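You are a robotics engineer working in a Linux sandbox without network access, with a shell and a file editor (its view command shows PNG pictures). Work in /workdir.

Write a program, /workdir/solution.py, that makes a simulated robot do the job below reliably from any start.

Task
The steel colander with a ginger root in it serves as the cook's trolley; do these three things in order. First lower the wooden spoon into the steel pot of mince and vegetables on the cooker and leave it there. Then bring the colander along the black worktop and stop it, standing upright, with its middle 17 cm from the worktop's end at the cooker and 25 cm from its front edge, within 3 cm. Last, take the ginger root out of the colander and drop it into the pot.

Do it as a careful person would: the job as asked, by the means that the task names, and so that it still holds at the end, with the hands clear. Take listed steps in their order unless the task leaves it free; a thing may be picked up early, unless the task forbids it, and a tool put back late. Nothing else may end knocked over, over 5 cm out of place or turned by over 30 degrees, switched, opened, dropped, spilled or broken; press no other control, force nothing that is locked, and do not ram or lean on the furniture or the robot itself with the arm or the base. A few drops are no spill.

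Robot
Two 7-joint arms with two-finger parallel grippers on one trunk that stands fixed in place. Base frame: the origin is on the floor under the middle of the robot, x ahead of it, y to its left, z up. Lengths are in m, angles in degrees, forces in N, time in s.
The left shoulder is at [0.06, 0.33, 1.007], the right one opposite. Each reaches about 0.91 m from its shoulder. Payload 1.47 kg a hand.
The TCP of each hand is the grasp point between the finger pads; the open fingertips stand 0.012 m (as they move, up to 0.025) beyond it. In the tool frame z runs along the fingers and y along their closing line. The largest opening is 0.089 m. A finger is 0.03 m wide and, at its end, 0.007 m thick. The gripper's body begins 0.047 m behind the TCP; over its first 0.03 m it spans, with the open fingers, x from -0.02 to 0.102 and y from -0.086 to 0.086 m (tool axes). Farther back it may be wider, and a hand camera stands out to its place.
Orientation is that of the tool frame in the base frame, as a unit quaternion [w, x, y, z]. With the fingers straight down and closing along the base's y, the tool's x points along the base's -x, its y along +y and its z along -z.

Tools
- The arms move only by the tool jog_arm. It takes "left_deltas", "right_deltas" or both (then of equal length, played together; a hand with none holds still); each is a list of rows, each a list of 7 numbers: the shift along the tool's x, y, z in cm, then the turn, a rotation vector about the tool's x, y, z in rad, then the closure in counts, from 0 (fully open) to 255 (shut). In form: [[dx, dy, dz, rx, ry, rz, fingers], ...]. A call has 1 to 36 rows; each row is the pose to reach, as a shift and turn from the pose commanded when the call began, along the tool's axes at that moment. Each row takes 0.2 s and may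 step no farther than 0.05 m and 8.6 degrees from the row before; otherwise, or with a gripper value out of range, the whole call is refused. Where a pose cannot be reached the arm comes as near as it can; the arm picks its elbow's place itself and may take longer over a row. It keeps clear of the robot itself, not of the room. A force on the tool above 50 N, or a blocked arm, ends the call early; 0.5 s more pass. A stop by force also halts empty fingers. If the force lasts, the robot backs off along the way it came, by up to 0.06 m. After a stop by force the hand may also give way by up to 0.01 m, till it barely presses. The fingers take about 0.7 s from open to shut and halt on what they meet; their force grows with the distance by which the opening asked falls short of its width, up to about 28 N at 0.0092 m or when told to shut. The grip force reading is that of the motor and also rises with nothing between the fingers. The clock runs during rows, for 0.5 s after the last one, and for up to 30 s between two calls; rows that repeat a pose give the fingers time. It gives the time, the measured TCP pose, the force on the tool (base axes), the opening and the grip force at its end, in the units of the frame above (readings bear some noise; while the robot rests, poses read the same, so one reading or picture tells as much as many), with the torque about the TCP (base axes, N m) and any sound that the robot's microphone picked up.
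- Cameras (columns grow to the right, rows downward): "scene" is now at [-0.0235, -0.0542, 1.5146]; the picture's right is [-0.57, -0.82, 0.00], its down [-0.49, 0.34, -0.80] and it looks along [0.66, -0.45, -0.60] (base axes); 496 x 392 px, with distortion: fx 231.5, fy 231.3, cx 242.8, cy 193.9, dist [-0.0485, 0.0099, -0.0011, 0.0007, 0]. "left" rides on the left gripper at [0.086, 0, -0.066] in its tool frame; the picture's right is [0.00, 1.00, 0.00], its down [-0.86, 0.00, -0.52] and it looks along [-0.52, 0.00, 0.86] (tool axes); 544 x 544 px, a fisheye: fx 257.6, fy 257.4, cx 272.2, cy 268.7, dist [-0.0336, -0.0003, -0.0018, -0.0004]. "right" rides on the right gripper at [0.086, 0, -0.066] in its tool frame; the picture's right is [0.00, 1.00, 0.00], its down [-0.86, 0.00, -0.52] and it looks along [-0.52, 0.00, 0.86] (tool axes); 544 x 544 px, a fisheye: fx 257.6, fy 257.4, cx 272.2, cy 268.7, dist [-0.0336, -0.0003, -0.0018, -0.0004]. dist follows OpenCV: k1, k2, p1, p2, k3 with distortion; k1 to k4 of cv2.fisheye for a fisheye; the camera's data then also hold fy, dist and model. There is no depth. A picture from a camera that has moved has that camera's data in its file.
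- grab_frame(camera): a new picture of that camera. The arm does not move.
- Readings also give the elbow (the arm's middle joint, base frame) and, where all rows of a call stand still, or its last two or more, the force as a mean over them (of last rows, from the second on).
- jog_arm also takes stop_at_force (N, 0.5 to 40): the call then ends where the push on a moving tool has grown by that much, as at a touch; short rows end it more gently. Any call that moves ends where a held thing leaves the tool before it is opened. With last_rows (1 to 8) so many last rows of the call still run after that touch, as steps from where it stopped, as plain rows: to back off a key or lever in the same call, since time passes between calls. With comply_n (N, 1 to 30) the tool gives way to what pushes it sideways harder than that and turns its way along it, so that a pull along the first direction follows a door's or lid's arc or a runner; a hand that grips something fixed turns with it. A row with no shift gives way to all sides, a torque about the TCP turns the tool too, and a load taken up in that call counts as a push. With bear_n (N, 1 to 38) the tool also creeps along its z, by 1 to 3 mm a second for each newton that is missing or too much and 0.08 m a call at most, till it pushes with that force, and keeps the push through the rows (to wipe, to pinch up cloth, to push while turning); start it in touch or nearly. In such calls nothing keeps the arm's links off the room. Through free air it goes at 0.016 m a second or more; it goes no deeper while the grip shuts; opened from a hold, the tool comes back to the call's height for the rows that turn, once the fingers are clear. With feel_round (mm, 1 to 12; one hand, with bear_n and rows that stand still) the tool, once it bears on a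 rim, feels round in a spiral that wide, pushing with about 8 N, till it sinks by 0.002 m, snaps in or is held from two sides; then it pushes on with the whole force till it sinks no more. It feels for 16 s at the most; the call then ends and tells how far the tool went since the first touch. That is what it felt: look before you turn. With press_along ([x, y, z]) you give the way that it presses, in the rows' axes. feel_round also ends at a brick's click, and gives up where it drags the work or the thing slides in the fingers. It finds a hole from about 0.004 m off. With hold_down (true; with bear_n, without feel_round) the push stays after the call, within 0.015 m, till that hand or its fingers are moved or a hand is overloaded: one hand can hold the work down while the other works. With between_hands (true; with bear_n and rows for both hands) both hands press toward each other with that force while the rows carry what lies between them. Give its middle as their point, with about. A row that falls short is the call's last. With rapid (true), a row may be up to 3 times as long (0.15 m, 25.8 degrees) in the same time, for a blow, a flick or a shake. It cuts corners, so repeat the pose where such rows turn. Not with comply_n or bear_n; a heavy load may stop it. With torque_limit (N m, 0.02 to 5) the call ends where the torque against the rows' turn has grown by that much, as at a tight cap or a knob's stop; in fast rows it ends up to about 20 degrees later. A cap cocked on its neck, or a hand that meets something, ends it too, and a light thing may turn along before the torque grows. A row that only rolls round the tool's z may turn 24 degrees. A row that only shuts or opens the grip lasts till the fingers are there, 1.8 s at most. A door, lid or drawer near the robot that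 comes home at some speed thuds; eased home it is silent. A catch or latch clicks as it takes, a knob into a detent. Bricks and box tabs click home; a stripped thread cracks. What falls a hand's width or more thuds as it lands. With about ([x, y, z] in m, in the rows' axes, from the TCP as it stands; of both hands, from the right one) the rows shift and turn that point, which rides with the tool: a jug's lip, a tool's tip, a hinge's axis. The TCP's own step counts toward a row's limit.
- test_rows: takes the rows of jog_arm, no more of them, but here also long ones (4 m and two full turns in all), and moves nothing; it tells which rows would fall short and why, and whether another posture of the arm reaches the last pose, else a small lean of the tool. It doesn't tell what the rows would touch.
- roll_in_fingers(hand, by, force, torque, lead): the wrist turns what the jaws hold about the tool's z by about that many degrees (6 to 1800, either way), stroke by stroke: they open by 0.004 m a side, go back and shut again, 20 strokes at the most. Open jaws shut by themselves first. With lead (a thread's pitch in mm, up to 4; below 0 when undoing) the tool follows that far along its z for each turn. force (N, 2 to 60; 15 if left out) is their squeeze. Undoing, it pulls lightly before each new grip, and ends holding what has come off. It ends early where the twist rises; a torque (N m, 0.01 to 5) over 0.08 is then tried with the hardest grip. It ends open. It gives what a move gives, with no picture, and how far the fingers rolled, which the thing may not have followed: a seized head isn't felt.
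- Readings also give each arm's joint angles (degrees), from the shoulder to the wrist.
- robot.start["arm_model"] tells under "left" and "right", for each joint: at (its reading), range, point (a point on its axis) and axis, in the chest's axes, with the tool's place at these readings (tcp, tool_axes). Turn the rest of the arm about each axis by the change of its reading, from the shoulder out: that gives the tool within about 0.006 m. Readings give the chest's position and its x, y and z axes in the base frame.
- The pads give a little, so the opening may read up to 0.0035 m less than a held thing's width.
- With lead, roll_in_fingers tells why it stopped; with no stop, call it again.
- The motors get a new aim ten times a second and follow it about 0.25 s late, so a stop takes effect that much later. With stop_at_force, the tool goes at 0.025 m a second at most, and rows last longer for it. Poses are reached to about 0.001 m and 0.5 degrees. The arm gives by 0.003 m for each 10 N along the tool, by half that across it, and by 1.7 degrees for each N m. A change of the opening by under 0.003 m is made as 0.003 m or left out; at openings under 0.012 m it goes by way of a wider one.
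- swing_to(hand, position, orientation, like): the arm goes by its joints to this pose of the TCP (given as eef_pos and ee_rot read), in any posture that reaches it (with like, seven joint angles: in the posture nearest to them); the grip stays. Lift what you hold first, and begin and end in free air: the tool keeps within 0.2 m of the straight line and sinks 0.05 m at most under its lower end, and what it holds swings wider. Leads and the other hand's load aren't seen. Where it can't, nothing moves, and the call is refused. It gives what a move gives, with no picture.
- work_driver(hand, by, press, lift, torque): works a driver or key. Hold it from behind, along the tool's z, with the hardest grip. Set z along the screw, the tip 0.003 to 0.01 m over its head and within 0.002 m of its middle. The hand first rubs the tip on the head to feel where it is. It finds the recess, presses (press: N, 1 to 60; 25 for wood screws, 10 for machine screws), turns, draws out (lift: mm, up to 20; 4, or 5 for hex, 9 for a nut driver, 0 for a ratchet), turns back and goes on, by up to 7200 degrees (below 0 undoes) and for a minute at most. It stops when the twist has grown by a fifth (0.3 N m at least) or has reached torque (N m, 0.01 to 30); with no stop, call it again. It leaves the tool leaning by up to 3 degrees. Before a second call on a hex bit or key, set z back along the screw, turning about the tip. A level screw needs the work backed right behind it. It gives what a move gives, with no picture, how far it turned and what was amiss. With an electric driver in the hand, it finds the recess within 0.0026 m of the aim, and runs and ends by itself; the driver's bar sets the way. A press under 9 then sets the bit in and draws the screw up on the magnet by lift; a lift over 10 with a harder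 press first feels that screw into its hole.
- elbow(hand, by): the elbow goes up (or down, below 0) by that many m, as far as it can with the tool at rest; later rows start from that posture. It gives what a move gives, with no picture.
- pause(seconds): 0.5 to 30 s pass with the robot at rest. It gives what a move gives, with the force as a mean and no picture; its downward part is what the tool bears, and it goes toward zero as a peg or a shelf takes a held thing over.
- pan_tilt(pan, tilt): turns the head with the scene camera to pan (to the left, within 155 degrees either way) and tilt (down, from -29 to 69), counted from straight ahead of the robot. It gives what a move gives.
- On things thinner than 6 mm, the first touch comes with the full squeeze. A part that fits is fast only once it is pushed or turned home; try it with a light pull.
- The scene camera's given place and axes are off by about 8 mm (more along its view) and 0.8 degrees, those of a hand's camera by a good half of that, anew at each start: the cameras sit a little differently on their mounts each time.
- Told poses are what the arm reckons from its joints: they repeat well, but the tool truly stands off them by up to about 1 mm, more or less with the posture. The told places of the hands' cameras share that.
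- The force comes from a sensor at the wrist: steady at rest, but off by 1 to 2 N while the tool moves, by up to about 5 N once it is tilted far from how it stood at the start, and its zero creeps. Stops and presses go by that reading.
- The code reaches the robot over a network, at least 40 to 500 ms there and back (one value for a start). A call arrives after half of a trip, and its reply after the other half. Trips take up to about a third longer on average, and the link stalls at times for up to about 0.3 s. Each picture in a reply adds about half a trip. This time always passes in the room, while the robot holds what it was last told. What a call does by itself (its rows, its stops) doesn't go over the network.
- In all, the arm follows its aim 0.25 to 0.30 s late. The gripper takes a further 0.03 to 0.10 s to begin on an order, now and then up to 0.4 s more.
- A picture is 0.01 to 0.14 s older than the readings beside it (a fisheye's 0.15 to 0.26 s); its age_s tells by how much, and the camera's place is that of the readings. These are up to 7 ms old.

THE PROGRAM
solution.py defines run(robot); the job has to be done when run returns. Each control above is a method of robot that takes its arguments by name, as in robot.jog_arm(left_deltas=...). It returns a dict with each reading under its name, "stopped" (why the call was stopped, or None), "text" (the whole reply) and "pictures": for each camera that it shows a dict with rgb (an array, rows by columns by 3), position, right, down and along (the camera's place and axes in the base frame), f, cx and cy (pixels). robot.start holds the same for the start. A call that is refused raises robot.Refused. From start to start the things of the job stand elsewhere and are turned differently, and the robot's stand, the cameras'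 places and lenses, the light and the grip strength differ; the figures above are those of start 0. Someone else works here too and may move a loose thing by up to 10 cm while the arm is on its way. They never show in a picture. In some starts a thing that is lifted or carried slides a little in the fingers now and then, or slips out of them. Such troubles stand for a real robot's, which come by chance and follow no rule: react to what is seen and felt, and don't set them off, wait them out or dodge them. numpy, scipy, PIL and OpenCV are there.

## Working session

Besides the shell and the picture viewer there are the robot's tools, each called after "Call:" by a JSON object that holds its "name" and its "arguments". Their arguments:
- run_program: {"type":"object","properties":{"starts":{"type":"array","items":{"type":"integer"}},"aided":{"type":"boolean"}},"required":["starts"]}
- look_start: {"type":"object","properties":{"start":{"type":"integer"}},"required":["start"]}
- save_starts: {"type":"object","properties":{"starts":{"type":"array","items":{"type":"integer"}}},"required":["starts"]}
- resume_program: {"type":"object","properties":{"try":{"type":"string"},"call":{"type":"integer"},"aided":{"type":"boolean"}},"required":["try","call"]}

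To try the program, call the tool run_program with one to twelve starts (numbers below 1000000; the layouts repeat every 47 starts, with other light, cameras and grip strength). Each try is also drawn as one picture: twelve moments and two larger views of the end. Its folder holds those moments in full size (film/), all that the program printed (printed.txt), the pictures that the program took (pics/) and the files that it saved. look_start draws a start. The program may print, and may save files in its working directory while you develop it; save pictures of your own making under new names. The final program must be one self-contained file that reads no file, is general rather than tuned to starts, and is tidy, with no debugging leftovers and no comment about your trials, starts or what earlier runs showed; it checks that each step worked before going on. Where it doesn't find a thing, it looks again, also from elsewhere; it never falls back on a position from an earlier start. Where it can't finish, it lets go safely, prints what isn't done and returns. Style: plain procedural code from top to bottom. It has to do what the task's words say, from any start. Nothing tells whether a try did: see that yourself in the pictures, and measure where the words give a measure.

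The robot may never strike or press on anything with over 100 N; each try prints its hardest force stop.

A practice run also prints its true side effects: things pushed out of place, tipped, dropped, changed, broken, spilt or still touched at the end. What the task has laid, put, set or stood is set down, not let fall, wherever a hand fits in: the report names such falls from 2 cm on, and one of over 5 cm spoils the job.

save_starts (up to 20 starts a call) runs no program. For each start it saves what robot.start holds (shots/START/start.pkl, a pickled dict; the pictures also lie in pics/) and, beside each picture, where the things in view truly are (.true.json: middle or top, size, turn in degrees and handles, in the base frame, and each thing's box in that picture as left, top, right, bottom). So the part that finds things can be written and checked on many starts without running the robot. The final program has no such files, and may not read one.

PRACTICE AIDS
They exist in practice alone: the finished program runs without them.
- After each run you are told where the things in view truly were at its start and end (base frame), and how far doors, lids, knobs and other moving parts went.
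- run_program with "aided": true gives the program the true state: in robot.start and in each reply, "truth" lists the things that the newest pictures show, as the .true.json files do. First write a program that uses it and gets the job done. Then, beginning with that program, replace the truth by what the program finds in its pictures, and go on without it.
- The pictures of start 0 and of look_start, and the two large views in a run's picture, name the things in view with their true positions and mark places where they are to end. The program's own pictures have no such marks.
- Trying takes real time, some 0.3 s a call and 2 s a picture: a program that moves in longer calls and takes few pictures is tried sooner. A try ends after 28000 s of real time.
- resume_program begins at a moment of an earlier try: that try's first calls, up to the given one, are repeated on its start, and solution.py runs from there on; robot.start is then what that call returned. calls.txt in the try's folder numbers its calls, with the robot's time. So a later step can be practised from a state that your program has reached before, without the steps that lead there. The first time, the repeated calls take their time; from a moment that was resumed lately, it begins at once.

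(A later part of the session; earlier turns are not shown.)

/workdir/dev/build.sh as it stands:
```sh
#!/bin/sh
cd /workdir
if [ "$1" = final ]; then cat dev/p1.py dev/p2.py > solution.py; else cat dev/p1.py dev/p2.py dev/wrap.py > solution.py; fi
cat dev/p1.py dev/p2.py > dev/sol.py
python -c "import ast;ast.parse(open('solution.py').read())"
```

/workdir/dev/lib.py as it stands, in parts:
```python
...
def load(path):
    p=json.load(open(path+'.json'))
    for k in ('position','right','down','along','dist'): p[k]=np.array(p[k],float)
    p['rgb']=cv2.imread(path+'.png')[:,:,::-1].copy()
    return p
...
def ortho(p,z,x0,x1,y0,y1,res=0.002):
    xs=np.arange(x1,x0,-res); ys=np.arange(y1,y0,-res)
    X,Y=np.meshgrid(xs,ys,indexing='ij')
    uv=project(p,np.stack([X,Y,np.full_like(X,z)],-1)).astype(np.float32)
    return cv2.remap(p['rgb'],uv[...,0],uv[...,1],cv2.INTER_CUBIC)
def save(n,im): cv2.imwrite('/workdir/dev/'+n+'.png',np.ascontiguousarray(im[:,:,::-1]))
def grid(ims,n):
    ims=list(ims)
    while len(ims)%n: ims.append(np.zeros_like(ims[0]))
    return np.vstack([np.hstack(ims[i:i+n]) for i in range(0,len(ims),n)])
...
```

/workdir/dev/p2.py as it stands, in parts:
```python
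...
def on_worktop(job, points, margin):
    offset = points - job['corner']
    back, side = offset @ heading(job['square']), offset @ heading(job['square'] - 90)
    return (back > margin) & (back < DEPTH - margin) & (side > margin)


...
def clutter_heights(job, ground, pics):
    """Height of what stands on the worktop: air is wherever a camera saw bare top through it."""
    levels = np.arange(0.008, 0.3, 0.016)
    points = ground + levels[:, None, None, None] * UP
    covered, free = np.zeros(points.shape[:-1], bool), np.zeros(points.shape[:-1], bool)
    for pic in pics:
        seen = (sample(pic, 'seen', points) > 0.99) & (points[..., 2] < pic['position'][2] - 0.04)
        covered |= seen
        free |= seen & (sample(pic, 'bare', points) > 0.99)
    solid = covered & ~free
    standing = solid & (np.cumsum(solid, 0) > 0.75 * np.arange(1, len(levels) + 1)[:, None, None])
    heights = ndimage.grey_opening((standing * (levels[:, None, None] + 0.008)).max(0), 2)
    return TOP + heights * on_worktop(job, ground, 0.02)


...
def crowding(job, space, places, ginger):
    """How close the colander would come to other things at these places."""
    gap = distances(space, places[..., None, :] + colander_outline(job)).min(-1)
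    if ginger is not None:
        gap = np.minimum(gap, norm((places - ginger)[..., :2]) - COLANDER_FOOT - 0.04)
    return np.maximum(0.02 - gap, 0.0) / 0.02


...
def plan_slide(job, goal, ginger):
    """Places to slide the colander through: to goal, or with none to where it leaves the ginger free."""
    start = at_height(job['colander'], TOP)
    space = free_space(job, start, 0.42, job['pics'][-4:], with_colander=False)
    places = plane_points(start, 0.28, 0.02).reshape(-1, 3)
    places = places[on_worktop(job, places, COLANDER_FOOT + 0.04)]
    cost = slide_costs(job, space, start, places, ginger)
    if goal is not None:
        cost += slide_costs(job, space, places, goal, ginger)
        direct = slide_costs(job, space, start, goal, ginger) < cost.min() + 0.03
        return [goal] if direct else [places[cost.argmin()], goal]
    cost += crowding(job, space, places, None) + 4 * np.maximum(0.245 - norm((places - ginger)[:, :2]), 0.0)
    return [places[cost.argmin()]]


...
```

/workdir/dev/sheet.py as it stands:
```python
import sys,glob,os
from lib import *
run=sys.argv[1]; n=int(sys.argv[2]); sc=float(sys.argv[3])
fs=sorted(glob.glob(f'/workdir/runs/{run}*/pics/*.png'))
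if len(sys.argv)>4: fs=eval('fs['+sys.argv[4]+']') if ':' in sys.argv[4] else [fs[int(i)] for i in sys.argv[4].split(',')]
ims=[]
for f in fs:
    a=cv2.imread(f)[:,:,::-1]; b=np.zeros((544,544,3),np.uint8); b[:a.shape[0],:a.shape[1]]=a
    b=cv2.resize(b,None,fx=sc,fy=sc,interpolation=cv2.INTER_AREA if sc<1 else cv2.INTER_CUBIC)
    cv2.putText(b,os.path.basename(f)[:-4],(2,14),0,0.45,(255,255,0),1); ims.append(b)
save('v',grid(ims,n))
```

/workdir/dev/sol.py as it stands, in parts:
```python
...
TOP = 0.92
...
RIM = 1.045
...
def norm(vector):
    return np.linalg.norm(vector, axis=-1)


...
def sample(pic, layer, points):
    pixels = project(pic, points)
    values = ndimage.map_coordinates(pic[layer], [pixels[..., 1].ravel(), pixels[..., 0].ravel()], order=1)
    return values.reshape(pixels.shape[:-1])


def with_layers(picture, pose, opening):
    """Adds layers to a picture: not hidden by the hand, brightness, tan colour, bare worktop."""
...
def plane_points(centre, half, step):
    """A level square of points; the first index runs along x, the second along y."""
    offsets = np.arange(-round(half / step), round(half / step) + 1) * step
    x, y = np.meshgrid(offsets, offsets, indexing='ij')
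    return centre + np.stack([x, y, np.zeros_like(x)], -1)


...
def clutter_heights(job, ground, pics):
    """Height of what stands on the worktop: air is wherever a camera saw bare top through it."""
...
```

Call:
{"name": "run_program", "arguments": {"starts": [0], "aided": true}}

```text
start 0: the program ran to its end; ended at 190 s after 101 calls; force stops 0; side effects: none; picture: runs/009_start0/film.png
truly, at the start (base frame, m): wooden spoon middle [0.355, -0.393, 0.926], turned 174.0 degrees; steel pot middle [0.704, -0.163, 0.991], turned -150.0 degrees; colander middle [0.33, -0.68, 0.982], turned -90.0 degrees; ginger root middle [0.42, -0.68, 0.934], turned -90.0 degrees; small burner cap middle [0.442, 0.117, 0.919], turned -90.0 degrees; medium burner cap middle [0.442, -0.169, 0.919], turned -90.0 degrees; oven temperature knob middle [0.273, 0.018, 0.828], turned to 0.0 degrees (shut 0.0, open 270.0); pan support middle [0.564, 0.116, 0.918], turned -90.0 degrees; pan support middle [0.565, -0.172, 0.918], turned -90.0 degrees; back left burner knob middle [0.273, 0.14, 0.828], turned to 0.0 degrees (shut 0.0, open 170.0); back right burner knob middle [0.273, -0.195, 0.828], turned to 0.0 degrees (shut 0.0, open 170.0)
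truly, at the end (base frame, m): wooden spoon middle [0.691, -0.229, 1.026], turned 100.0 degrees; steel pot middle [0.704, -0.163, 0.991], turned -150.0 degrees; colander middle [0.34, -0.695, 0.982], turned -69.0 degrees; ginger root middle [0.434, -0.679, 0.934], turned -87.0 degrees; medium burner cap middle [0.442, -0.169, 0.919], turned -90.0 degrees
truly, parts that move: oven temperature knob turns from 0 (shut) to 270 (open) degrees: 0 at the start, 0 to 0 on the way, 0 at the end; back left burner knob turns from 0 (shut) to 170 (open) degrees: 0 at the start, 0 to 0 on the way, 0 at the end; back right burner knob turns from 0 (shut) to 170 (open) degrees: 0 at the start, 0 to 0 on the way, 0 at the end; front left burner knob turns from 0 (shut) to 170 (open) degrees: 0 at the start, 0 to 0 on the way, 0 at the end; front right burner knob turns from 0 (shut) to 170 (open) degrees: 0 at the start, 0 to 0 on the way, 0 at the end; top drawer slides from 0 (shut) to 475 (open) mm: 0 at the start, 0 to 0 on the way, 0 at the end; second drawer slides from 0 (shut) to 475 (open) mm: 0 at the start, 0 to 0 on the way, 0 at the end
8 t165 rise<slide_colander<load_colander r [0.39, -0.593, 1.123] [-30, 0, 0] J[-15, -11, -21, 102, -4, 88, -6] el1.30 F[-0.2, -0.5, 0.0] w0.0447 
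#89 t167 rise<travel<look_at r [0.39, -0.593, 1.136] [-30, 0, 0] J[-15, -10, -21, 99, -3, 90, -6] el1.30 F[0.2, -0.5, 0.2] w0.0888 
#90 t170 travel<look_at<locate_colander r [0.289, -0.629, 1.224] [-53, 31, 0] J[-25, -41, -16, 120, -18, 70, 15] el1.26 F[-0.5, -1.8, 1.2] w0.0888 
#91 PIC 23 right look_at<locate_colander<load_colander
  > find_colander ([0.335, -0.694, 1.045], 0.684) (0.4s)
  > find_handles 108.000 (0.0s)
  > find_ginger None (0.0s)
  > plan_slide ([0.335, -0.694, 0.92]) (1.2s)
#92 t175 travel<slide_colander<load_colander r [0.391, -0.596, 1.142] [-30, 0, 0] J[-14, -9, -22, 97, -4, 92, -6] el1.30 F[0.2, -0.5, 0.2] w0.0500 
#93 PIC 24 right slide_colander<load_colander<run
  > find_colander ([0.34, -0.694, 1.045], 0.608) (0.3s)
  > find_handles 105.000 (0.0s)
#94 t177 slide_colander<load_colander<run r [0.396, -0.597, 1.083] [-30, 0, 0] J[-14, -11, -22, 108, -4, 81, -5] el1.30 F[0.2, -0.2, 0.3] w0.0500 
#95 t179 lower<slide_colander<load_colander r [0.396, -0.596, 1.052] [-30, 0, 0] J[-14, -11, -22, 114, -4, 76, -5] el1.30 F[-0.2, -0.4, 0.6] w0.0500 
  > lower -0.001 (0.0s)
#96 t181 set_fingers<slide_colander<load_colander r [0.396, -0.597, 1.053] [-30, 0, -1] J[-14, -11, -22, 113, -5, 76, -4] el1.30 F[-0.2, -0.8, 0.9] w0.0107 
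     TRUE colander [0.344, -0.695, 0.983] -70.0 0 [0.92, 1.046]
     TRUE ginger root [0.434, -0.679, 0.934] -87.0 0 [0.92, 0.948]
#97 t182 slide_colander<load_colander<run r [0.392, -0.596, 1.054] [-30, 0, 0] J[-14, -12, -22, 114, -5, 77, -5] el1.30 F[2.0, 0.2, 2.6] w0.0107 
     TRUE colander [0.341, -0.695, 0.983] -69.0 0 [0.919, 1.047]
#98 t184 set_fingers<slide_colander<load_colander r [0.391, -0.596, 1.053] [-30, 0, 1] J[-14, -12, -23, 114, -4, 76, -5] el1.30 F[0.1, -0.2, 0.0] w0.0451 
     TRUE colander [0.34, -0.695, 0.982] -69.0 0 [0.92, 1.045]
#99 t185 rise<slide_colander<load_colander r [0.391, -0.597, 1.123] [-30, 0, 1] J[-14, -10, -22, 101, -3, 88, -6] el1.30 F[0.2, -0.6, 0.1] w0.0451 
Not done: having the ginger in the colander
Not done: bringing the colander to its place
Not done: dropping the ginger into the pot
#100 t187 rise<park<run r [0.392, -0.596, 1.165] [-30, 0, 1] J[-14, -8, -22, 92, -2, 95, -6] el1.30 F[0.0, -0.4, -0.2] w0.0888 
#101 t190 park<run<run r [0.349, -0.37, 1.301] [0, 31, 0] J[-3, -45, -4, 109, 1, 86, -6] el1.25 F[-0.4, -1.9, 0.1] w0.0888
```

```bash
cd /workdir; head -c 15000 runs/009_start0/printed.txt | cut -c1-220; cd dev; python sheet.py 009 5 0.6 0:20
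```

```text
#1 t4 park<survey<run l [0.335, 0.182, 1.268] [-87, 16, 0] J[28, -26, -7, 93, 12, 106, -62] el1.29 F[0.3, 0.4, 0.1] w0.0888 
     TRUE wooden spoon [0.355, -0.393, 0.926] 174.0 0 [0.92, 0.932]
     TRUE steel pot [0.704, -0.163, 0.991] -150.0 0 [0.938, 1.045]
     TRUE colander [0.33, -0.68, 0.982] -90.0 0 [0.92, 1.045]
     TRUE ginger root [0.42, -0.68, 0.934] -90.0 0 [0.92, 0.948]
#2 t8 park<survey<run l [0.35, 0.369, 1.3] [0, 31, 0] J[-5, -45, -3, 109, 2, 86, -8] el1.25 F[0.1, 0.0, 0.1] w0.0888 
#3 t12 park<survey<run r [0.305, -0.333, 1.297] [87, 16, 0] J[40, -33, -27, 86, 1, 119, -71] el1.28 F[0.1, 0.6, -0.9] w0.0888 
#4 t16 park<survey<run r [0.35, -0.37, 1.3] [0, 31, 0] J[4, -46, -6, 109, -4, 86, -2] el1.25 F[-0.6, -1.7, -0.1] w0.0888 
#5 PIC 0 left survey<run<run
#6 PIC 1 right survey<run<run
  > find_pot ([0.698, -0.156, 1.045], 0.599) (0.2s)
  > find_pot ([0.705, -0.166, 1.045], 0.554) (0.3s)
  > find_colander (None, 0.000) (0.2s)
  > find_colander ([0.331, -0.681, 1.045], 0.779) (0.2s)
#7 t20 travel<look_at<locate_pot r [0.621, -0.176, 1.234] [15, 31, 0] J[11, 1, 4, 84, 0, 64, 0] el1.30 F[-0.1, -1.4, -0.6] w0.0888 
#8 PIC 2 right look_at<locate_pot<survey
  > find_pot ([0.706, -0.168, 1.045], 0.653) (0.5s)
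#9 t25 travel<look_at<locate_colander r [0.282, -0.618, 1.222] [-53, 31, 0] J[-19, -45, -18, 121, -22, 73, 18] el1.25 F[-0.6, -1.7, 1.2] w0.0888 
#10 PIC 3 right look_at<locate_colander<survey
  > find_colander ([0.328, -0.683, 1.045], 0.675) (0.3s)
  > find_handles 90.000 (0.0s)
  > find_worktop ([0.177, -0.35, 0.92], 0.000) (1.8s)
Done: finding the pot, the colander and the worktop
  > find_spoon ([0.915, -0.207, 0.926], -169.278, 0.100) (0.4s)
  > find_spoon ([0.201, -0.378, 0.926], -6.486, 0.508) (0.4s)
  > find_spoon ([1.044, -0.685, 0.926], 132.618, 0.276) (0.4s)
  > find_spoon ([0.197, -0.378, 0.926], -6.400, 0.635) (0.4s)
#11 t31 travel<look_at<locate_spoon r [0.354, -0.395, 1.218] [-13, 31, 0] J[0, -53, -5, 127, -9, 75, 8] el1.22 F[-0.6, -1.8, 0.2] w0.0888 
#12 PIC 4 right look_at<locate_spoon<spoon_into_pot
  > find_spoon ([0.198, -0.379, 0.926], -6.306, 0.622) (0.6s)
  > find_colander ([0.33, -0.681, 1.045], 0.784) (0.2s)
  > find_handles 90.000 (0.0s)
  > plan_spoon (right, (0.170, 0.000, 0.000)) (1.5s)
#13 t36 travel<take_spoon<spoon_into_pot r [0.366, -0.397, 1.027] [-6, 0, 0] J[3, -33, -12, 136, -7, 76, 0] el1.28 F[0.3, -0.2, 0.2] w0.0500 
#14 PIC 5 right take_spoon<spoon_into_pot<run
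  > find_spoon ([0.192, -0.378, 0.926], -6.486, 0.873) (0.3s)
#15 t39 take_spoon<spoon_into_pot<run r [0.362, -0.396, 0.966] [-7, 0, 0] J[2, -33, -13, 146, -8, 66, 1] el1.28 F[-0.2, -0.2, 0.2] w0.0500 
#16 t41 lower<take_spoon<spoon_into_pot r [0.36, -0.398, 0.943] [-7, 0, 0] J[2, -32, -13, 149, -8, 62, 1] el1.28 F[-0.3, 0.3, 0.9] w0.0500 STOP stopped in row 5 (right hand): the force on the tool changed by as much as w
  > lower 0.002 (0.0s)
#17 t42 take_spoon<spoon_into_pot<run r [0.36, -0.398, 0.944] [-7, 0, 0] J[2, -32, -13, 149, -8, 62, 1] el1.28 F[-0.2, 0.0, 0.2] w0.0500 
#18 t44 set_fingers<take_spoon<spoon_into_pot r [0.361, -0.398, 0.945] [-7, 0, 0] J[2, -32, -13, 149, -8, 62, 1] el1.28 F[0.2, -0.1, 1.9] w0.0160 
     TRUE wooden spoon [0.355, -0.397, 0.926] 173.0 0 [0.92, 0.932]
  > take_spoon (right, {tip: [-0.17, -0.0, 0.02], axes: arr(3, 3) mean [0.332, -0.332, -0.335], yaw: -6.537}) (1.9s)
#19 PIC 6 right lower_spoon<spoon_into_pot<run
#20 t47 lower_spoon<spoon_into_pot<run r [0.36, -0.398, 1.103] [-7, 0, 0] J[2, -33, -10, 124, -6, 89, 0] el1.28 F[0.1, -0.1, -0.1] w0.0160 
     TRUE wooden spoon [0.354, -0.396, 1.084] 173.0 0 [1.078, 1.089]
#21 PIC 7 right lower_spoon<spoon_into_pot<run
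     TRUE wooden spoon [0.354, -0.396, 1.084] 173.0 0 [1.078, 1.09]
#22 t51 lower_spoon<spoon_into_pot<run r [0.538, -0.43, 1.104] [-80, 0, 11] J[-7, -6, -6, 104, 4, 72, 66] el1.30 F[-0.5, -0.5, -0.2] w0.0160 
     TRUE wooden spoon [0.541, -0.421, 1.085] 100.0 11 [1.075, 1.096]
#23 PIC 8 right lower_spoon<spoon_into_pot<run
#24 t54 lower_spoon<spoon_into_pot<run r [0.694, -0.265, 1.103] [-80, 0, 10] J[5, 27, 2, 62, 0, 82, 86] el1.25 F[-0.1, -0.5, 0.2] w0.0160 
     TRUE wooden spoon [0.696, -0.256, 1.083] 100.0 11 [1.073, 1.094]
#25 PIC 9 right lower_spoon<spoon_into_pot<run
     TRUE wooden spoon [0.696, -0.256, 1.083] 100.0 11 [1.072, 1.094]
#26 t57 lower_spoon<spoon_into_pot<run r [0.688, -0.23, 1.072] [-80, 25, 10] J[20, 26, -3, 70, -26, 78, 100] el1.25 F[-0.5, -1.3, 1.5] w0.0160 
     TRUE wooden spoon [0.692, -0.23, 1.052] 100.0 27 [0.975, 1.129]
#27 PIC 10 right lower_spoon<spoon_into_pot<run
     TRUE wooden spoon [0.691, -0.23, 1.052] 100.0 28 [0.974, 1.129]
#28 t59 lower<lower_spoon<spoon_into_pot r [0.687, -0.23, 1.047] [-80, 26, 10] J[21, 25, -3, 76, -26, 73, 102] el1.25 F[-0.7, -0.7, 2.1] w0.0160 STOP stopped in row 5 (right hand): the force on the tool changed by as muc
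     TRUE wooden spoon [0.691, -0.23, 1.026] 100.0 26 [0.954, 1.098]
  > lower 0.025 (0.0s)
#29 PIC 11 right lower_spoon<spoon_into_pot<run
#30 t61 set_fingers<lower_spoon<spoon_into_pot r [0.687, -0.23, 1.047] [-80, 26, 10] J[21, 25, -3, 76, -26, 73, 102] el1.25 F[-0.5, -1.1, 1.5] w0.0319 
     TRUE wooden spoon [0.691, -0.229, 1.026] 100.0 25 [0.955, 1.097]
#31 t63 lower_spoon<spoon_into_pot<run r [0.687, -0.23, 1.087] [-80, 26, 10] J[21, 26, -3, 68, -26, 80, 99] el1.25 F[-0.7, -1.2, 0.9] w0.0319 
#32 t65 lower_spoon<spoon_into_pot<run r [0.694, -0.264, 1.134] [-80, 0, 11] J[5, 30, 1, 52, 0, 88, 86] el1.24 F[0.2, -0.3, -0.2] w0.0319 
  > lower_spoon True (1.1s)
#33 t70 travel<look_at<locate_pot r [0.629, -0.187, 1.233] [14, 31, 0] J[4, 2, 10, 83, -1, 64, 0] el1.30 F[-0.2, -1.4, -0.4] w0.0888 
#34 PIC 12 right look_at<locate_pot<spoon_into_pot
  > find_pot ([0.706, -0.169, 1.045], 0.613) (0.3s)
Done: lowering the spoon into the pot
#35 t74 travel<look_at<locate_colander r [0.28, -0.617, 1.224] [-53, 31, 0] J[-25, -44, -15, 121, -18, 72, 15] el1.25 F[-0.6, -1.7, 1.4] w0.0888 
#36 PIC 13 right look_at<locate_colander<load_colander
  > find_colander ([0.327, -0.682, 1.045], 0.666) (0.3s)
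  > find_handles 90.000 (0.0s)
  > find_ginger None (0.0s)
  > plan_slide ([0.327, -0.682, 0.92]) (1.0s)
#37 t79 travel<slide_colander<load_colander r [0.4, -0.595, 1.142] [-40, 0, 0] J[-16, -8, -20, 96, -3, 91, 4] el1.30 F[0.4, 0.0, -0.2] w0.0500 
#38 PIC 14 right slide_colander<load_colander<run
  > find_colander ([0.33, -0.683, 1.045], 0.656) (0.2s)
  > find_handles 90.000 (0.0s)
#39 t81 slide_colander<load_colander<run r [0.403, -0.597, 1.084] [-40, 0, 0] J[-16, -9, -20, 107, -3, 82, 5] el1.30 F[0.0, 0.0, 0.3] w0.0500 
#40 t83 lower<slide_colander<load_colander r [0.403, -0.596, 1.052] [-40, 0, 0] J[-16, -9, -20, 112, -3, 76, 5] el1.30 F[0.1, 0.0, 0.2] w0.0500 
  > lower -0.001 (0.0s)
#41 t85 set_fingers<slide_colander<load_colander r [0.403, -0.596, 1.052] [-40, 0, -1] J[-16, -9, -19, 112, -4, 77, 6] el1.30 F[-1.3, -0.1, 0.9] w0.0137 
     TRUE colander [0.331, -0.682, 0.983] -89.0 0 [0.92, 1.045]
     TRUE ginger root [0.422, -0.68, 0.934] -89.0 0 [0.92, 0.948]
#42 t86 slide_colander<load_colander<run r [0.4, -0.595, 1.054] [-40, 0, 0] J[-16, -10, -20, 113, -4, 77, 5] el1.30 F[0.2, 1.0, 2.6] w0.0137 
     TRUE colander [0.33, -0.682, 0.983] -88.0 1 [0.919, 1.047]
#43 t88 set_fingers<slide_colander<load_colander r [0.4, -0.595, 1.053] [-40, 0, 1] J[-16, -10, -20, 113, -3, 76, 4] el1.30 F[0.1, 0.0, 0.1] w0.0451 
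     TRUE colander [0.331, -0.681, 0.982] -88.0 0 [0.92, 1.045]
#44 t90 rise<slide_colander<load_colander r [0.4, -0.595, 1.123] [-40, 0, 1] J[-16, -9, -20, 100, -2, 88, 4] el1.30 F[-0.2, -0.3, -0.1] w0.0451 
#45 t91 rise<travel<look_at r [0.4, -0.595, 1.136] [-40, 0, 1] J[-16, -8, -20, 98, -2, 90, 4] el1.30 F[0.0, -0.2, -0.4] w0.0884 
#46 t94 travel<look_at<locate_colander r [0.282, -0.62, 1.223] [-52, 31, 0] J[-25, -43, -14, 121, -18, 71, 15] el1.26 F[-0.5, -1.7, 1.2] w0.0884 
#47 PIC 15 right look_at<locate_colander<load_colander
  > find_colander ([0.327, -0.683, 1.045], 0.677) (0.3s)
  > find_handles 93.000 (0.0s)
  > find_ginger None (0.0s)
  > plan_slide ([0.327, -0.683, 0.92]) (0.9s)
#48 t98 travel<slide_colander<load_colander r [0.4, -0.596, 1.144] [-40, 0, 0] J[-16, -8, -19, 96, -3, 92, 4] el1.30 F[0.3, -0.1, 0.3] w0.0504 
#49 PIC 16 right slide_colander<load_colander<run
  > find_colander ([0.33, -0.684, 1.045], 0.656) (0.3s)
  > find_handles 93.000 (0.0s)
#50 t100 slide_colander<load_colander<run r [0.402, -0.597, 1.083] [-40, 0, 0] J[-17, -9, -20, 107, -3, 81, 4] el1.30 F[0.1, -0.2, -0.1] w0.0504 
#51 t102 lower<slide_colander<load_colander r [0.403, -0.598, 1.053] [-40, 0, 0] J[-17, -9, -19, 112, -3, 76, 5] el1.30 F[0.2, 0.0, 0.3] w0.0504 
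  > lower -0.000 (0.0s)
#52 t104 set_fingers<slide_colander<load_colander r [0.403, -0.598, 1.053] [-40, 0, -1] J[-17, -9, -19, 112, -4, 77, 6] el1.30 F[-0.6, 0.0, 1.1] w0.0128 
     TRUE colander [0.333, -0.684, 0.983] -85.0 0 [0.919, 1.046]
     TRUE ginger root [0.424, -0.68, 0.934] -89.0 0 [0.92, 0.948]
#53 t105 slide_colander<load_colander<run r [0.401, -0.597, 1.054] [-40, 0, 0] J[-17, -10, -19, 112, -4, 77, 5] el1.30 F[0.8, 1.4, 3.0] w0.0132 
     TRUE colander [0.332, -0.684, 0.983] -85.0 0 [0.919, 1.047]
#54 t107 set_fingers<slide_colander<load_colander r [0.401, -0.597, 1.052] [-40, 0, 1] J[-17, -10, -20, 113, -2, 76, 4] el1.30 F[0.0, -0.1, -0.2] w0.0443 
     TRUE colander [0.332, -0.684, 0.982] -85.0 0 [0.92, 1.045]
#55 t108 rise<slide_colander<load_colander r [0.4, -0.597, 1.124] [-40, 0, 1] J[-17, -8, -20, 100, -2, 88, 4] el1.30 F[-0.1, -0.3, 0.1] w0.0443 
#56 t110 rise<travel<look_at r [0.4, -0.597, 1.135] [-40, 0, 1] J[-17, -8, -20, 98, -2, 90, 3] el1.30 F[0.1, -0.2, 0.0] w0.0888 
#57 t112 travel<look_at<locate_colander r [0.282, -0.621, 1.223] [-53, 31, 0] J[-26, -43, -15, 121, -18, 71, 15] el1.26 F[-0.2, -1.7, 1.1] w0.0888 
#58 PIC 17 right look_at<locate_colander<load_colander
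  > find_colander ([0.329, -0.686, 1.045], 0.669) (0.3s)
  > find_handles 96.000 (0.0s)
  > find_ginger None (0.0s)
  > plan_slide ([0.329, -0.686, 0.92]) (0.9s)
#59 t117 travel<slide_colander<load_colander r [0.403, -0.6, 1.143] [-40, 0, 0] J[-17, -7, -19, 95, -3, 92, 4] el1.30 F[0.0, -0.2, 0.2] w0.0500 
#60 PIC 18 right slide_colander<load_colander<run
  > find_colander ([0.332, -0.687, 1.045], 0.653) (0.2s)
  > find_handles 96.000 (0.0s)
#61 t119 slide_colander<load_colander<run r [0.404, -0.6, 1.083] [-40, 0, 0] J[-17, -9, -19, 107, -3, 81, 4] el1.30 F[0.1, -0.3, 0.3] w0.0500 
#62 t121 lower<slide_colander<load_colander r [0.405, -0.6, 1.053] [-40, 0, 0] J[-17, -9, -19, 112, -3, 76, 4] el1.30 F[0.3, -0.6, 0.1] w0.0500 
  > lower 0.000 (0.0s)
#63 t123 set_fingers<slide_colander<load_colander r [0.405, -0.6, 1.054] [-40, 0, -1] J[-17, -8, -19, 111, -4, 77, 5] el1.30 F[-1.0, 0.1, 1.3] w0.0111 
     TRUE colander [0.337, -0.688, 0.983] -81.0 0 [0.919, 1.047]
     TRUE ginger root [0.428, -0.68, 0.934] -88.0 0 [0.92, 0.948]
#64 t124 slide_colander<load_colander<run r [0.403, -0.599, 1.054] [-40, 0, 0] J[-17, -9, -19, 112, -3, 76, 4] el1.30 F[1.3, 0.6, 2.8] w0.0115 
     TRUE colander [0.336, -0.688, 0.983] -80.0 0 [0.919, 1.046]
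#65 t126 set_fingers<slide_colander<load_colander r [0.401, -0.6, 1.052] [-40, 0, 1] J[-17, -9, -20, 112, -2, 76, 3] el1.30 F[0.3, -0.5, 0.2] w0.0447 
     TRUE colander [0.336, -0.688, 0.982] -80.0 0 [0.92, 1.045]
#66 t127 rise<slide_colander<load_colander r [0.402, -0.599, 1.123] [-40, 0, 1] J[-17, -8, -20, 100, -2, 88, 3] el1.30 F[0.1, -0.5, -0.2] w0.0447 
#67 t129 rise<travel<look_at r [0.402, -0.599, 1.136] [-40, 0, 1] J[-17, -8, -20, 97, -2, 90, 3] el1.30 F[0.2, -0.4, 0.2] w0.0888 
#68 t131 travel<look_at<locate_colander r [0.284, -0.624, 1.224] [-52, 31, 0] J[-26, -42, -15, 120, -18, 71, 14] el1.26 F[-0.1, -1.6, 1.2] w0.0888 
#69 PIC 19 right look_at<locate_colander<load_colander
  > find_colander ([0.332, -0.69, 1.045], 0.678) (0.3s)
  > find_handles 99.000 (0.0s)
  > find_ginger None (0.0s)
  > plan_slide ([0.332, -0.69, 0.92]) (0.8s)
#70 t136 travel<slide_colander<load_colander r [0.389, -0.592, 1.143] [-30, 0, 0] J[-14, -10, -21, 98, -4, 91, -5] el1.30 F[0.3, -0.5, 0.6] w0.0500 
#71 PIC 20 right slide_colander<load_colander<run
  > find_colander ([0.336, -0.69, 1.045], 0.611) (0.2s)
  > find_handles 102.000 (0.0s)
#72 t138 slide_colander<load_colander<run r [0.392, -0.592, 1.082] [-30, 0, 0] J[-15, -12, -21, 109, -4, 82, -5] el1.30 F[0.6, -0.2, 0.2] w0.0500 
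#73 t140 lower<slide_colander<load_colander r [0.394, -0.592, 1.053] [-30, 0, 0] J[-15, -11, -21, 114, -4, 77, -4] el1.30 F[0.1, -0.3, 0.3] w0.0500 
  > lower 0.000 (0.0s)
#74 t141 set_fingers<slide_colander<load_colander r [0.393, -0.593, 1.053] [-31, 0, -1] J[-15, -12, -21, 114, -5, 77, -4] el1.30 F[-1.1, -0.5, 0.9] w0.0137 
     TRUE colander [0.338, -0.69, 0.983] -78.0 0 [0.92, 1.045]
     TRUE ginger root [0.428, -0.68, 0.934] -87.0 0 [0.92, 0.948]
#75 t143 slide_colander<load_colander<run r [0.39, -0.591, 1.054] [-30, 0, 0] J[-15, -12, -21, 115, -5, 77, -5] el1.30 F[1.3, 0.9, 2.8] w0.0137 
     TRUE colander [0.337, -0.689, 0.983] -77.0 0 [0.919, 1.047]
#76 t144 set_fingers<slide_colander<load_colander r [0.389, -0.591, 1.053] [-30, 0, 1] J[-15, -12, -21, 115, -4, 76, -5] el1.30 F[0.2, -0.5, 0.0] w0.0447 
     TRUE colander [0.337, -0.689, 0.982] -77.0 0 [0.92, 1.045]
#77 t146 rise<slide_colander<load_colander r [0.388, -0.591, 1.123] [-30, 0, 1] J[-15, -11, -21, 102, -4, 88, -6] el1.30 F[0.4, -0.4, 0.2] w0.0447 
#78 t147 rise<travel<look_at r [0.388, -0.592, 1.135] [-30, 0, 1] J[-15, -11, -21, 100, -3, 90, -6] el1.30 F[0.2, -0.3, 0.0] w0.0888 
#79 t150 travel<look_at<locate_colander r [0.288, -0.626, 1.224] [-52, 31, 0] J[-26, -41, -15, 120, -17, 70, 14] el1.26 F[-0.3, -2.0, 1.0] w0.0888 
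#80 PIC 21 right look_at<locate_colander<load_colander
  > find_colander ([0.333, -0.691, 1.045], 0.681) (0.2s)
  > find_handles 102.000 (0.0s)
  > find_ginger None (0.0s)
  > plan_slide ([0.333, -0.691, 0.92]) (0.9s)
#81 t155 travel<slide_colander<load_colander r [0.39, -0.593, 1.144] [-30, 0, 0] J[-15, -10, -21, 98, -3, 92, -5] el1.30 F[0.1, -0.5, 0.3] w0.0500 
#82 PIC 22 right slide_colander<load_colander<run
  > find_colander ([0.337, -0.692, 1.045], 0.606) (0.2s)
  > find_handles 102.000 (0.0s)
#83 t157 slide_colander<load_colander<run r [0.394, -0.594, 1.082] [-30, 0, 0] J[-15, -11, -21, 109, -4, 82, -5] el1.30 F[0.4, -0.5, 0.1] w0.0500 
#84 t159 lower<slide_colander<load_colander r [0.394, -0.593, 1.054] [-30, 0, 0] J[-15, -12, -21, 114, -4, 76, -4] el1.30 F[0.1, -0.6, 0.3] w0.0500 
  > lower 0.001 (0.0s)
#85 t161 set_fingers<slide_colander<load_colander r [0.394, -0.594, 1.054] [-30, 0, 0] J[-15, -12, -21, 114, -5, 76, -4] el1.30 F[-0.4, 0.8, 2.0] w0.0124 
     TRUE colander [0.341, -0.692, 0.983] -74.0 0 [0.92, 1.045]
     TRUE ginger root [0.431, -0.68,
```

View /workdir/dev/v.png

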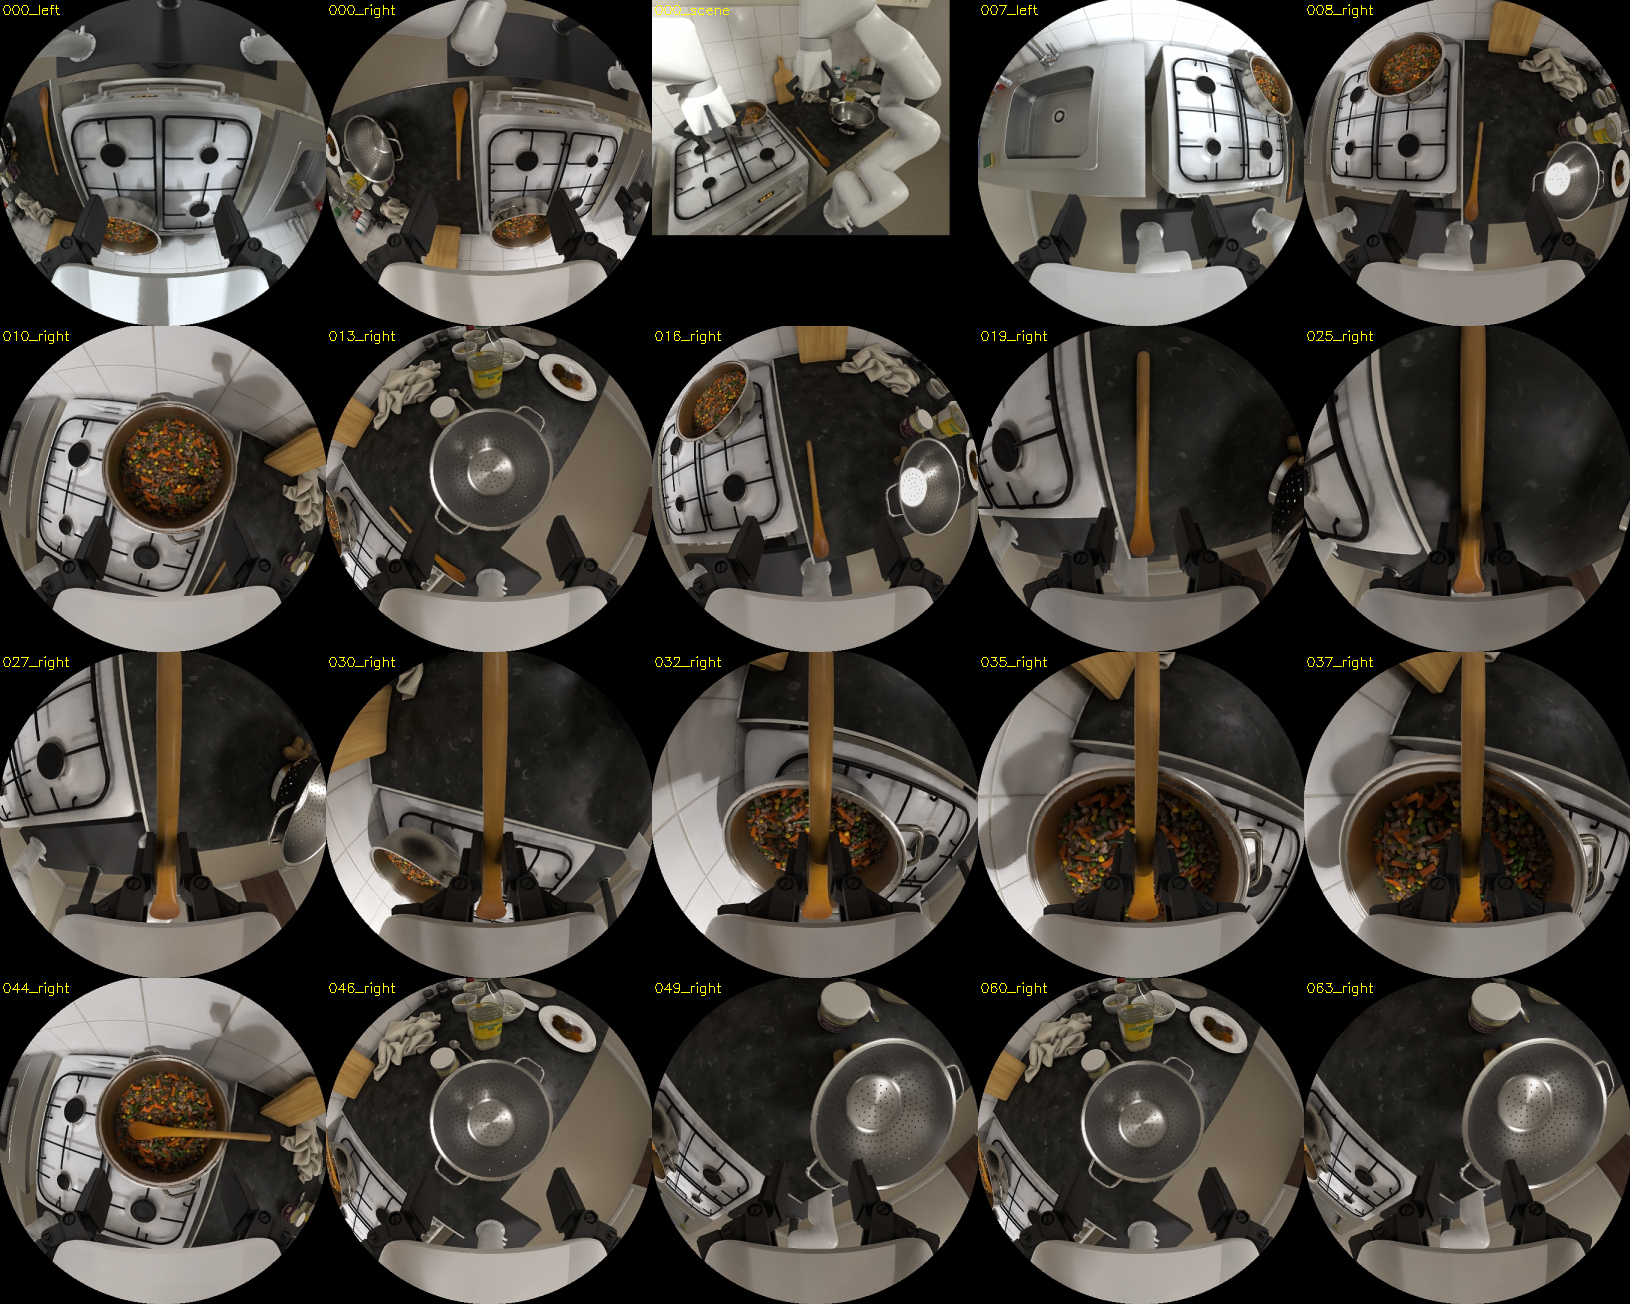

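```bash
cd /workdir/dev; ls ../runs/009_start0 ../runs/009_start0/pics | head -40; cat >> lib.py <<'E'
def runpics(run,S):
    import glob
    d=sorted(glob.glob(f'/workdir/runs/{run}*'))[0]
    meta=pickle.load(open(d+'/meta.pkl','rb'))
    fs=[f[:-4] for f in sorted(glob.glob(d+'/pics/*.png')) if '/000_' not in f]
    out=[]
    for m,f in zip(meta,fs):
        p=load(f); assert np.abs(p['position']-m['pos']).max()<2e-3,(f,p['position'],m['pos'])
        q=S.with_layers(p,m['pose'],m['width']); q['rgb']=p['rgb']; q['meta']=m; q['file']=f; q['model']='fisheye'
        q['truth']={t['name']:t for t in (m['truth'] or [])}
        out.append(q)
    return out
E
cat > t3.py <<'E'
import sol as S
from sol import *
from lib import runpics,save,grid,ortho
P=runpics('009',S)
job={'pot':np.array([.706,-.168,RIM]),'colander':np.array([.33,-.68,RIM]),'handles':90.,'corner':np.array([.18,-.35,TOP]),'square':0.,'spoon in pot':None}
ground=plane_points(np.array([.5,-.68,TOP]),.42,.005)
ims=[]
for idx in ([10,11,12,13],[1,3,4],[1,3,4,5,7,8,12,13,14],[13,14]):
    h=clutter_heights(job,ground,[P[i] for i in idx])
    im=cv2.applyColorMap(np.clip((h-TOP)/.3*255,0,255).astype(np.uint8),cv2.COLORMAP_TURBO)[::-1,::-1,::-1]
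    ims.append(cv2.resize(im,(507,507),interpolation=0))
for i in (4,13):
    ims.append(cv2.resize(ortho(P[i],TOP,.08,.92,-1.1,-.26),(507,507)))
save('v',grid(ims,3))
E
python t3.py
```

```text
../runs/009_start0:
calls.txt
film
film.png
meta.pkl
pics
printed.txt
solution.py

../runs/009_start0/pics:
000_left.json
000_left.png
000_right.json
000_right.png
000_scene.json
000_scene.png
007_left.json
007_left.png
008_right.json
008_right.png
010_right.json
010_right.png
013_right.json
013_right.png
016_right.json
016_right.png
019_right.json
019_right.png
025_right.json
025_right.png
027_right.json
027_right.png
030_right.json
030_right.png
032_right.json
032_right.png
035_right.json
035_right.png
037_right.json
037_right.png
```

View /workdir/dev/v.png

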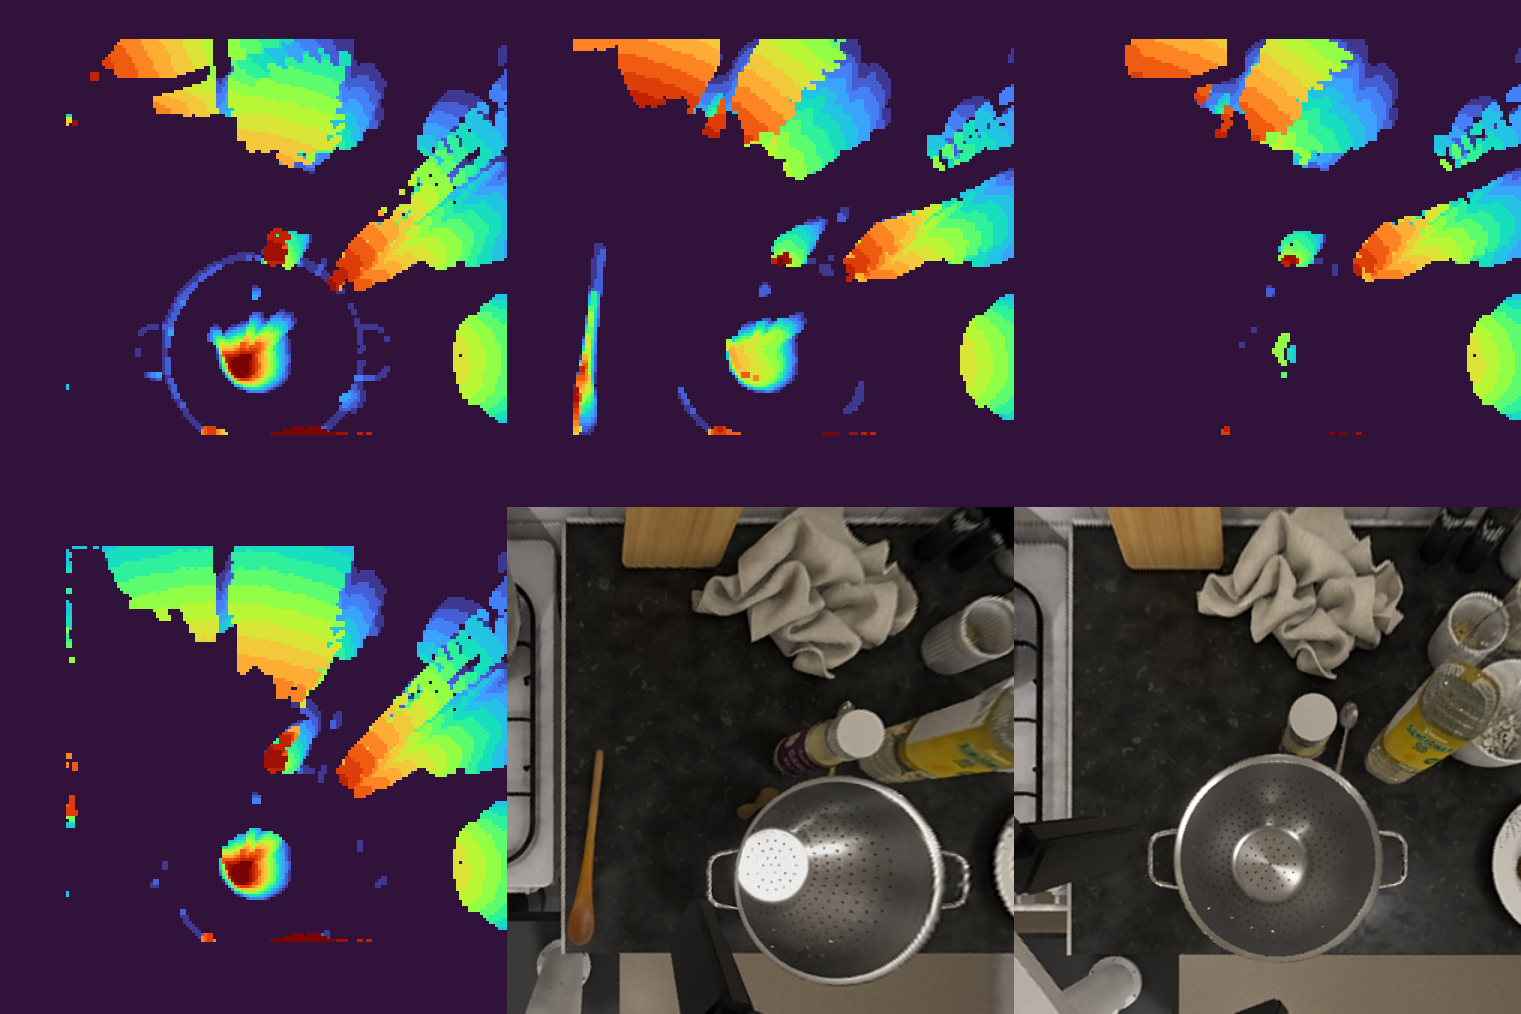

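```bash
cd /workdir; python - <<'E'
s=open('dev/p2.py').read()
s=s.replace("""        seen = (sample(pic, 'seen', points) > 0.99) & (points[..., 2] < pic['position'][2] - 0.04)
""","""        below = np.maximum(pic['position'][2] - points[..., 2:], 0.01)
        behind = pic['position'] + (points - pic['position']) * (pic['position'][2] - TOP) / below
        seen = (sample(pic, 'seen', points) > 0.99) & on_worktop(job, behind, 0.015)
""")
s=s.replace("""    cost += crowding(job, space, places, None) + 4 * np.maximum(0.245 - norm((places - ginger)[:, :2]), 0.0)
""","""    cost += crowding(job, space, places, None) + 100 * np.maximum(0.245 - norm((places - ginger)[:, :2]), 0.0)
""")
open('dev/p2.py','w').write(s)
E
sh dev/build.sh
```

```text
(no output)
```

Call:
{"name": "run_program", "arguments": {"starts": [0], "aided": true}}

```text
start 0: the program ran to its end; ended at 211 s after 105 calls; force stops 0; side effects: none; picture: runs/010_start0/film.png
truly, at the start (base frame, m): wooden spoon middle [0.355, -0.393, 0.926], turned 174.0 degrees; steel pot middle [0.704, -0.163, 0.991], turned -150.0 degrees; colander middle [0.33, -0.68, 0.982], turned -90.0 degrees; ginger root middle [0.42, -0.68, 0.934], turned -90.0 degrees; small burner cap middle [0.442, 0.117, 0.919], turned -90.0 degrees; medium burner cap middle [0.442, -0.169, 0.919], turned -90.0 degrees; oven temperature knob middle [0.273, 0.018, 0.828], turned to 0.0 degrees (shut 0.0, open 270.0); pan support middle [0.564, 0.116, 0.918], turned -90.0 degrees; pan support middle [0.565, -0.172, 0.918], turned -90.0 degrees; back left burner knob middle [0.273, 0.14, 0.828], turned to 0.0 degrees (shut 0.0, open 170.0); back right burner knob middle [0.273, -0.195, 0.828], turned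 to 0.0 degrees (shut 0.0, open 170.0)
truly, at the end (base frame, m): wooden spoon middle [0.691, -0.229, 1.026], turned 101.0 degrees; steel pot middle [0.704, -0.163, 0.991], turned -150.0 degrees; colander middle [0.427, -0.521, 0.982], turned -91.0 degrees; ginger root middle [0.766, -0.145, 0.991], turned -30.0 degrees; medium burner cap middle [0.442, -0.169, 0.919], turned -90.0 degrees
truly, parts that move: oven temperature knob turns from 0 (shut) to 270 (open) degrees: 0 at the start, 0 to 0 on the way, 0 at the end; back left burner knob turns from 0 (shut) to 170 (open) degrees: 0 at the start, 0 to 0 on the way, 0 at the end; back right burner knob turns from 0 (shut) to 170 (open) degrees: 0 at the start, 0 to 0 on the way, 0 at the end; front left burner knob turns from 0 (shut) to 170 (open) degrees: 0 at the start, 0 to 0 on the way, 0 at the end; front right burner knob turns from 0 (shut) to 170 (open) degrees: 0 at the start, 0 to 0 on the way, 0 at the end; top drawer slides from 0 (shut) to 475 (open) mm: 0 at the start, 0 to 0 on the way, 0 at the end; second drawer slides from 0 (shut) to 475 (open) mm: 0 at the start, 0 to 0 on the way, 0 at the end
into_pot r [0.417, -0.529, 0.964] [-85, 12, 0] J[-22, -16, -2, 135, -13, 55, 68] el1.30 F[-0.3, -0.9, 0.7] w0.0888 
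  > lower 0.001 (0.0s)
#93 t187 set_fingers<take_ginger<ginger_into_pot r [0.417, -0.529, 0.965] [-85, 12, 0] J[-22, -16, -2, 135, -13, 55, 68] el1.30 F[-0.8, -1.0, 3.1] w0.0632 
     TRUE ginger root [0.419, -0.522, 0.956] -112.0 0 [0.942, 0.97]
#94 PIC 28 right take_ginger<ginger_into_pot<run
#95 t189 rise<take_ginger<ginger_into_pot r [0.417, -0.529, 1.104] [-85, 12, 0] J[-21, -18, -2, 115, -11, 78, 64] el1.30 F[0.0, -0.8, -0.1] w0.0632 
     TRUE ginger root [0.419, -0.522, 1.095] -112.0 0 [1.081, 1.11]
#96 PIC 29 right take_ginger<ginger_into_pot<run
  > take_ginger (right, {outline: arr(69, 3) mean [-0.008, 0.001, 0.011], pose: [0.417, -0.529, 0.964, 275.0, 12.0, 0.0], height: 0.026}) (0.5s)
#97 t195 drop_in_pot<ginger_into_pot<run r [0.765, -0.152, 1.105] [-6, 36, 0] J[3, 28, 21, 72, -31, 51, 37] el1.24 F[-0.6, -2.5, -0.4] w0.0632 
     TRUE ginger root [0.762, -0.148, 1.095] -35.0 24 [1.059, 1.131]
#98 PIC 30 right drop_in_pot<ginger_into_pot<run
     TRUE ginger root [0.762, -0.149, 1.094] -35.0 24 [1.058, 1.13]
#99 t200 lower<drop_in_pot<ginger_into_pot r [0.765, -0.152, 1.004] [-6, 36, 0] J[4, 30, 17, 85, -36, 37, 45] el1.24 F[-0.4, -2.0, 1.2] w0.0632 
     TRUE ginger root [0.762, -0.148, 0.993] -35.0 24 [0.957, 1.029]
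  > lower 0.001 (0.0s)
#100 t202 set_fingers<drop_in_pot<ginger_into_pot r [0.765, -0.153, 1.003] [-6, 36, 0] J[4, 30, 17, 85, -36, 37, 45] el1.24 F[-0.4, -2.1, 0.0] w0.0888 
     TRUE ginger root [0.766, -0.146, 0.992] -31.0 9 [0.97, 1.014]
#101 t204 drop_in_pot<ginger_into_pot<run r [0.765, -0.153, 1.104] [-6, 36, 0] J[4, 28, 19, 72, -30, 51, 37] el1.24 F[-0.4, -2.1, -0.3] w0.0888 
     TRUE wooden spoon [0.691, -0.229, 1.026] 101.0 26 [0.954, 1.098]
     TRUE ginger root [0.767, -0.145, 0.991] -30.0 8 [0.969, 1.013]
#102 t205 rise<travel<look_at r [0.766, -0.154, 1.135] [-6, 36, 0] J[5, 29, 19, 66, -29, 56, 35] el1.24 F[-0.5, -2.1, -0.2] w0.0888 
     TRUE ginger root [0.766, -0.145, 0.991] -30.0 8 [0.969, 1.013]
#103 t207 travel<look_at<locate_pot r [0.627, -0.186, 1.234] [14, 31, 0] J[-10, 2, 25, 83, -1, 64, 1] el1.30 F[0.3, -1.7, -0.3] w0.0888 
#104 PIC 31 right look_at<locate_pot<ginger_into_pot
  > find_pot ([0.706, -0.168, 1.045], 0.605) (0.2s)
Done: dropping the ginger into the pot
#105 t211 park<run<run r [0.351, -0.371, 1.3] [0, 31, 0] J[-17, -45, 1, 109, 10, 86, -15] el1.25 F[-0.4, -1.9, -0.1] w0.0888
```

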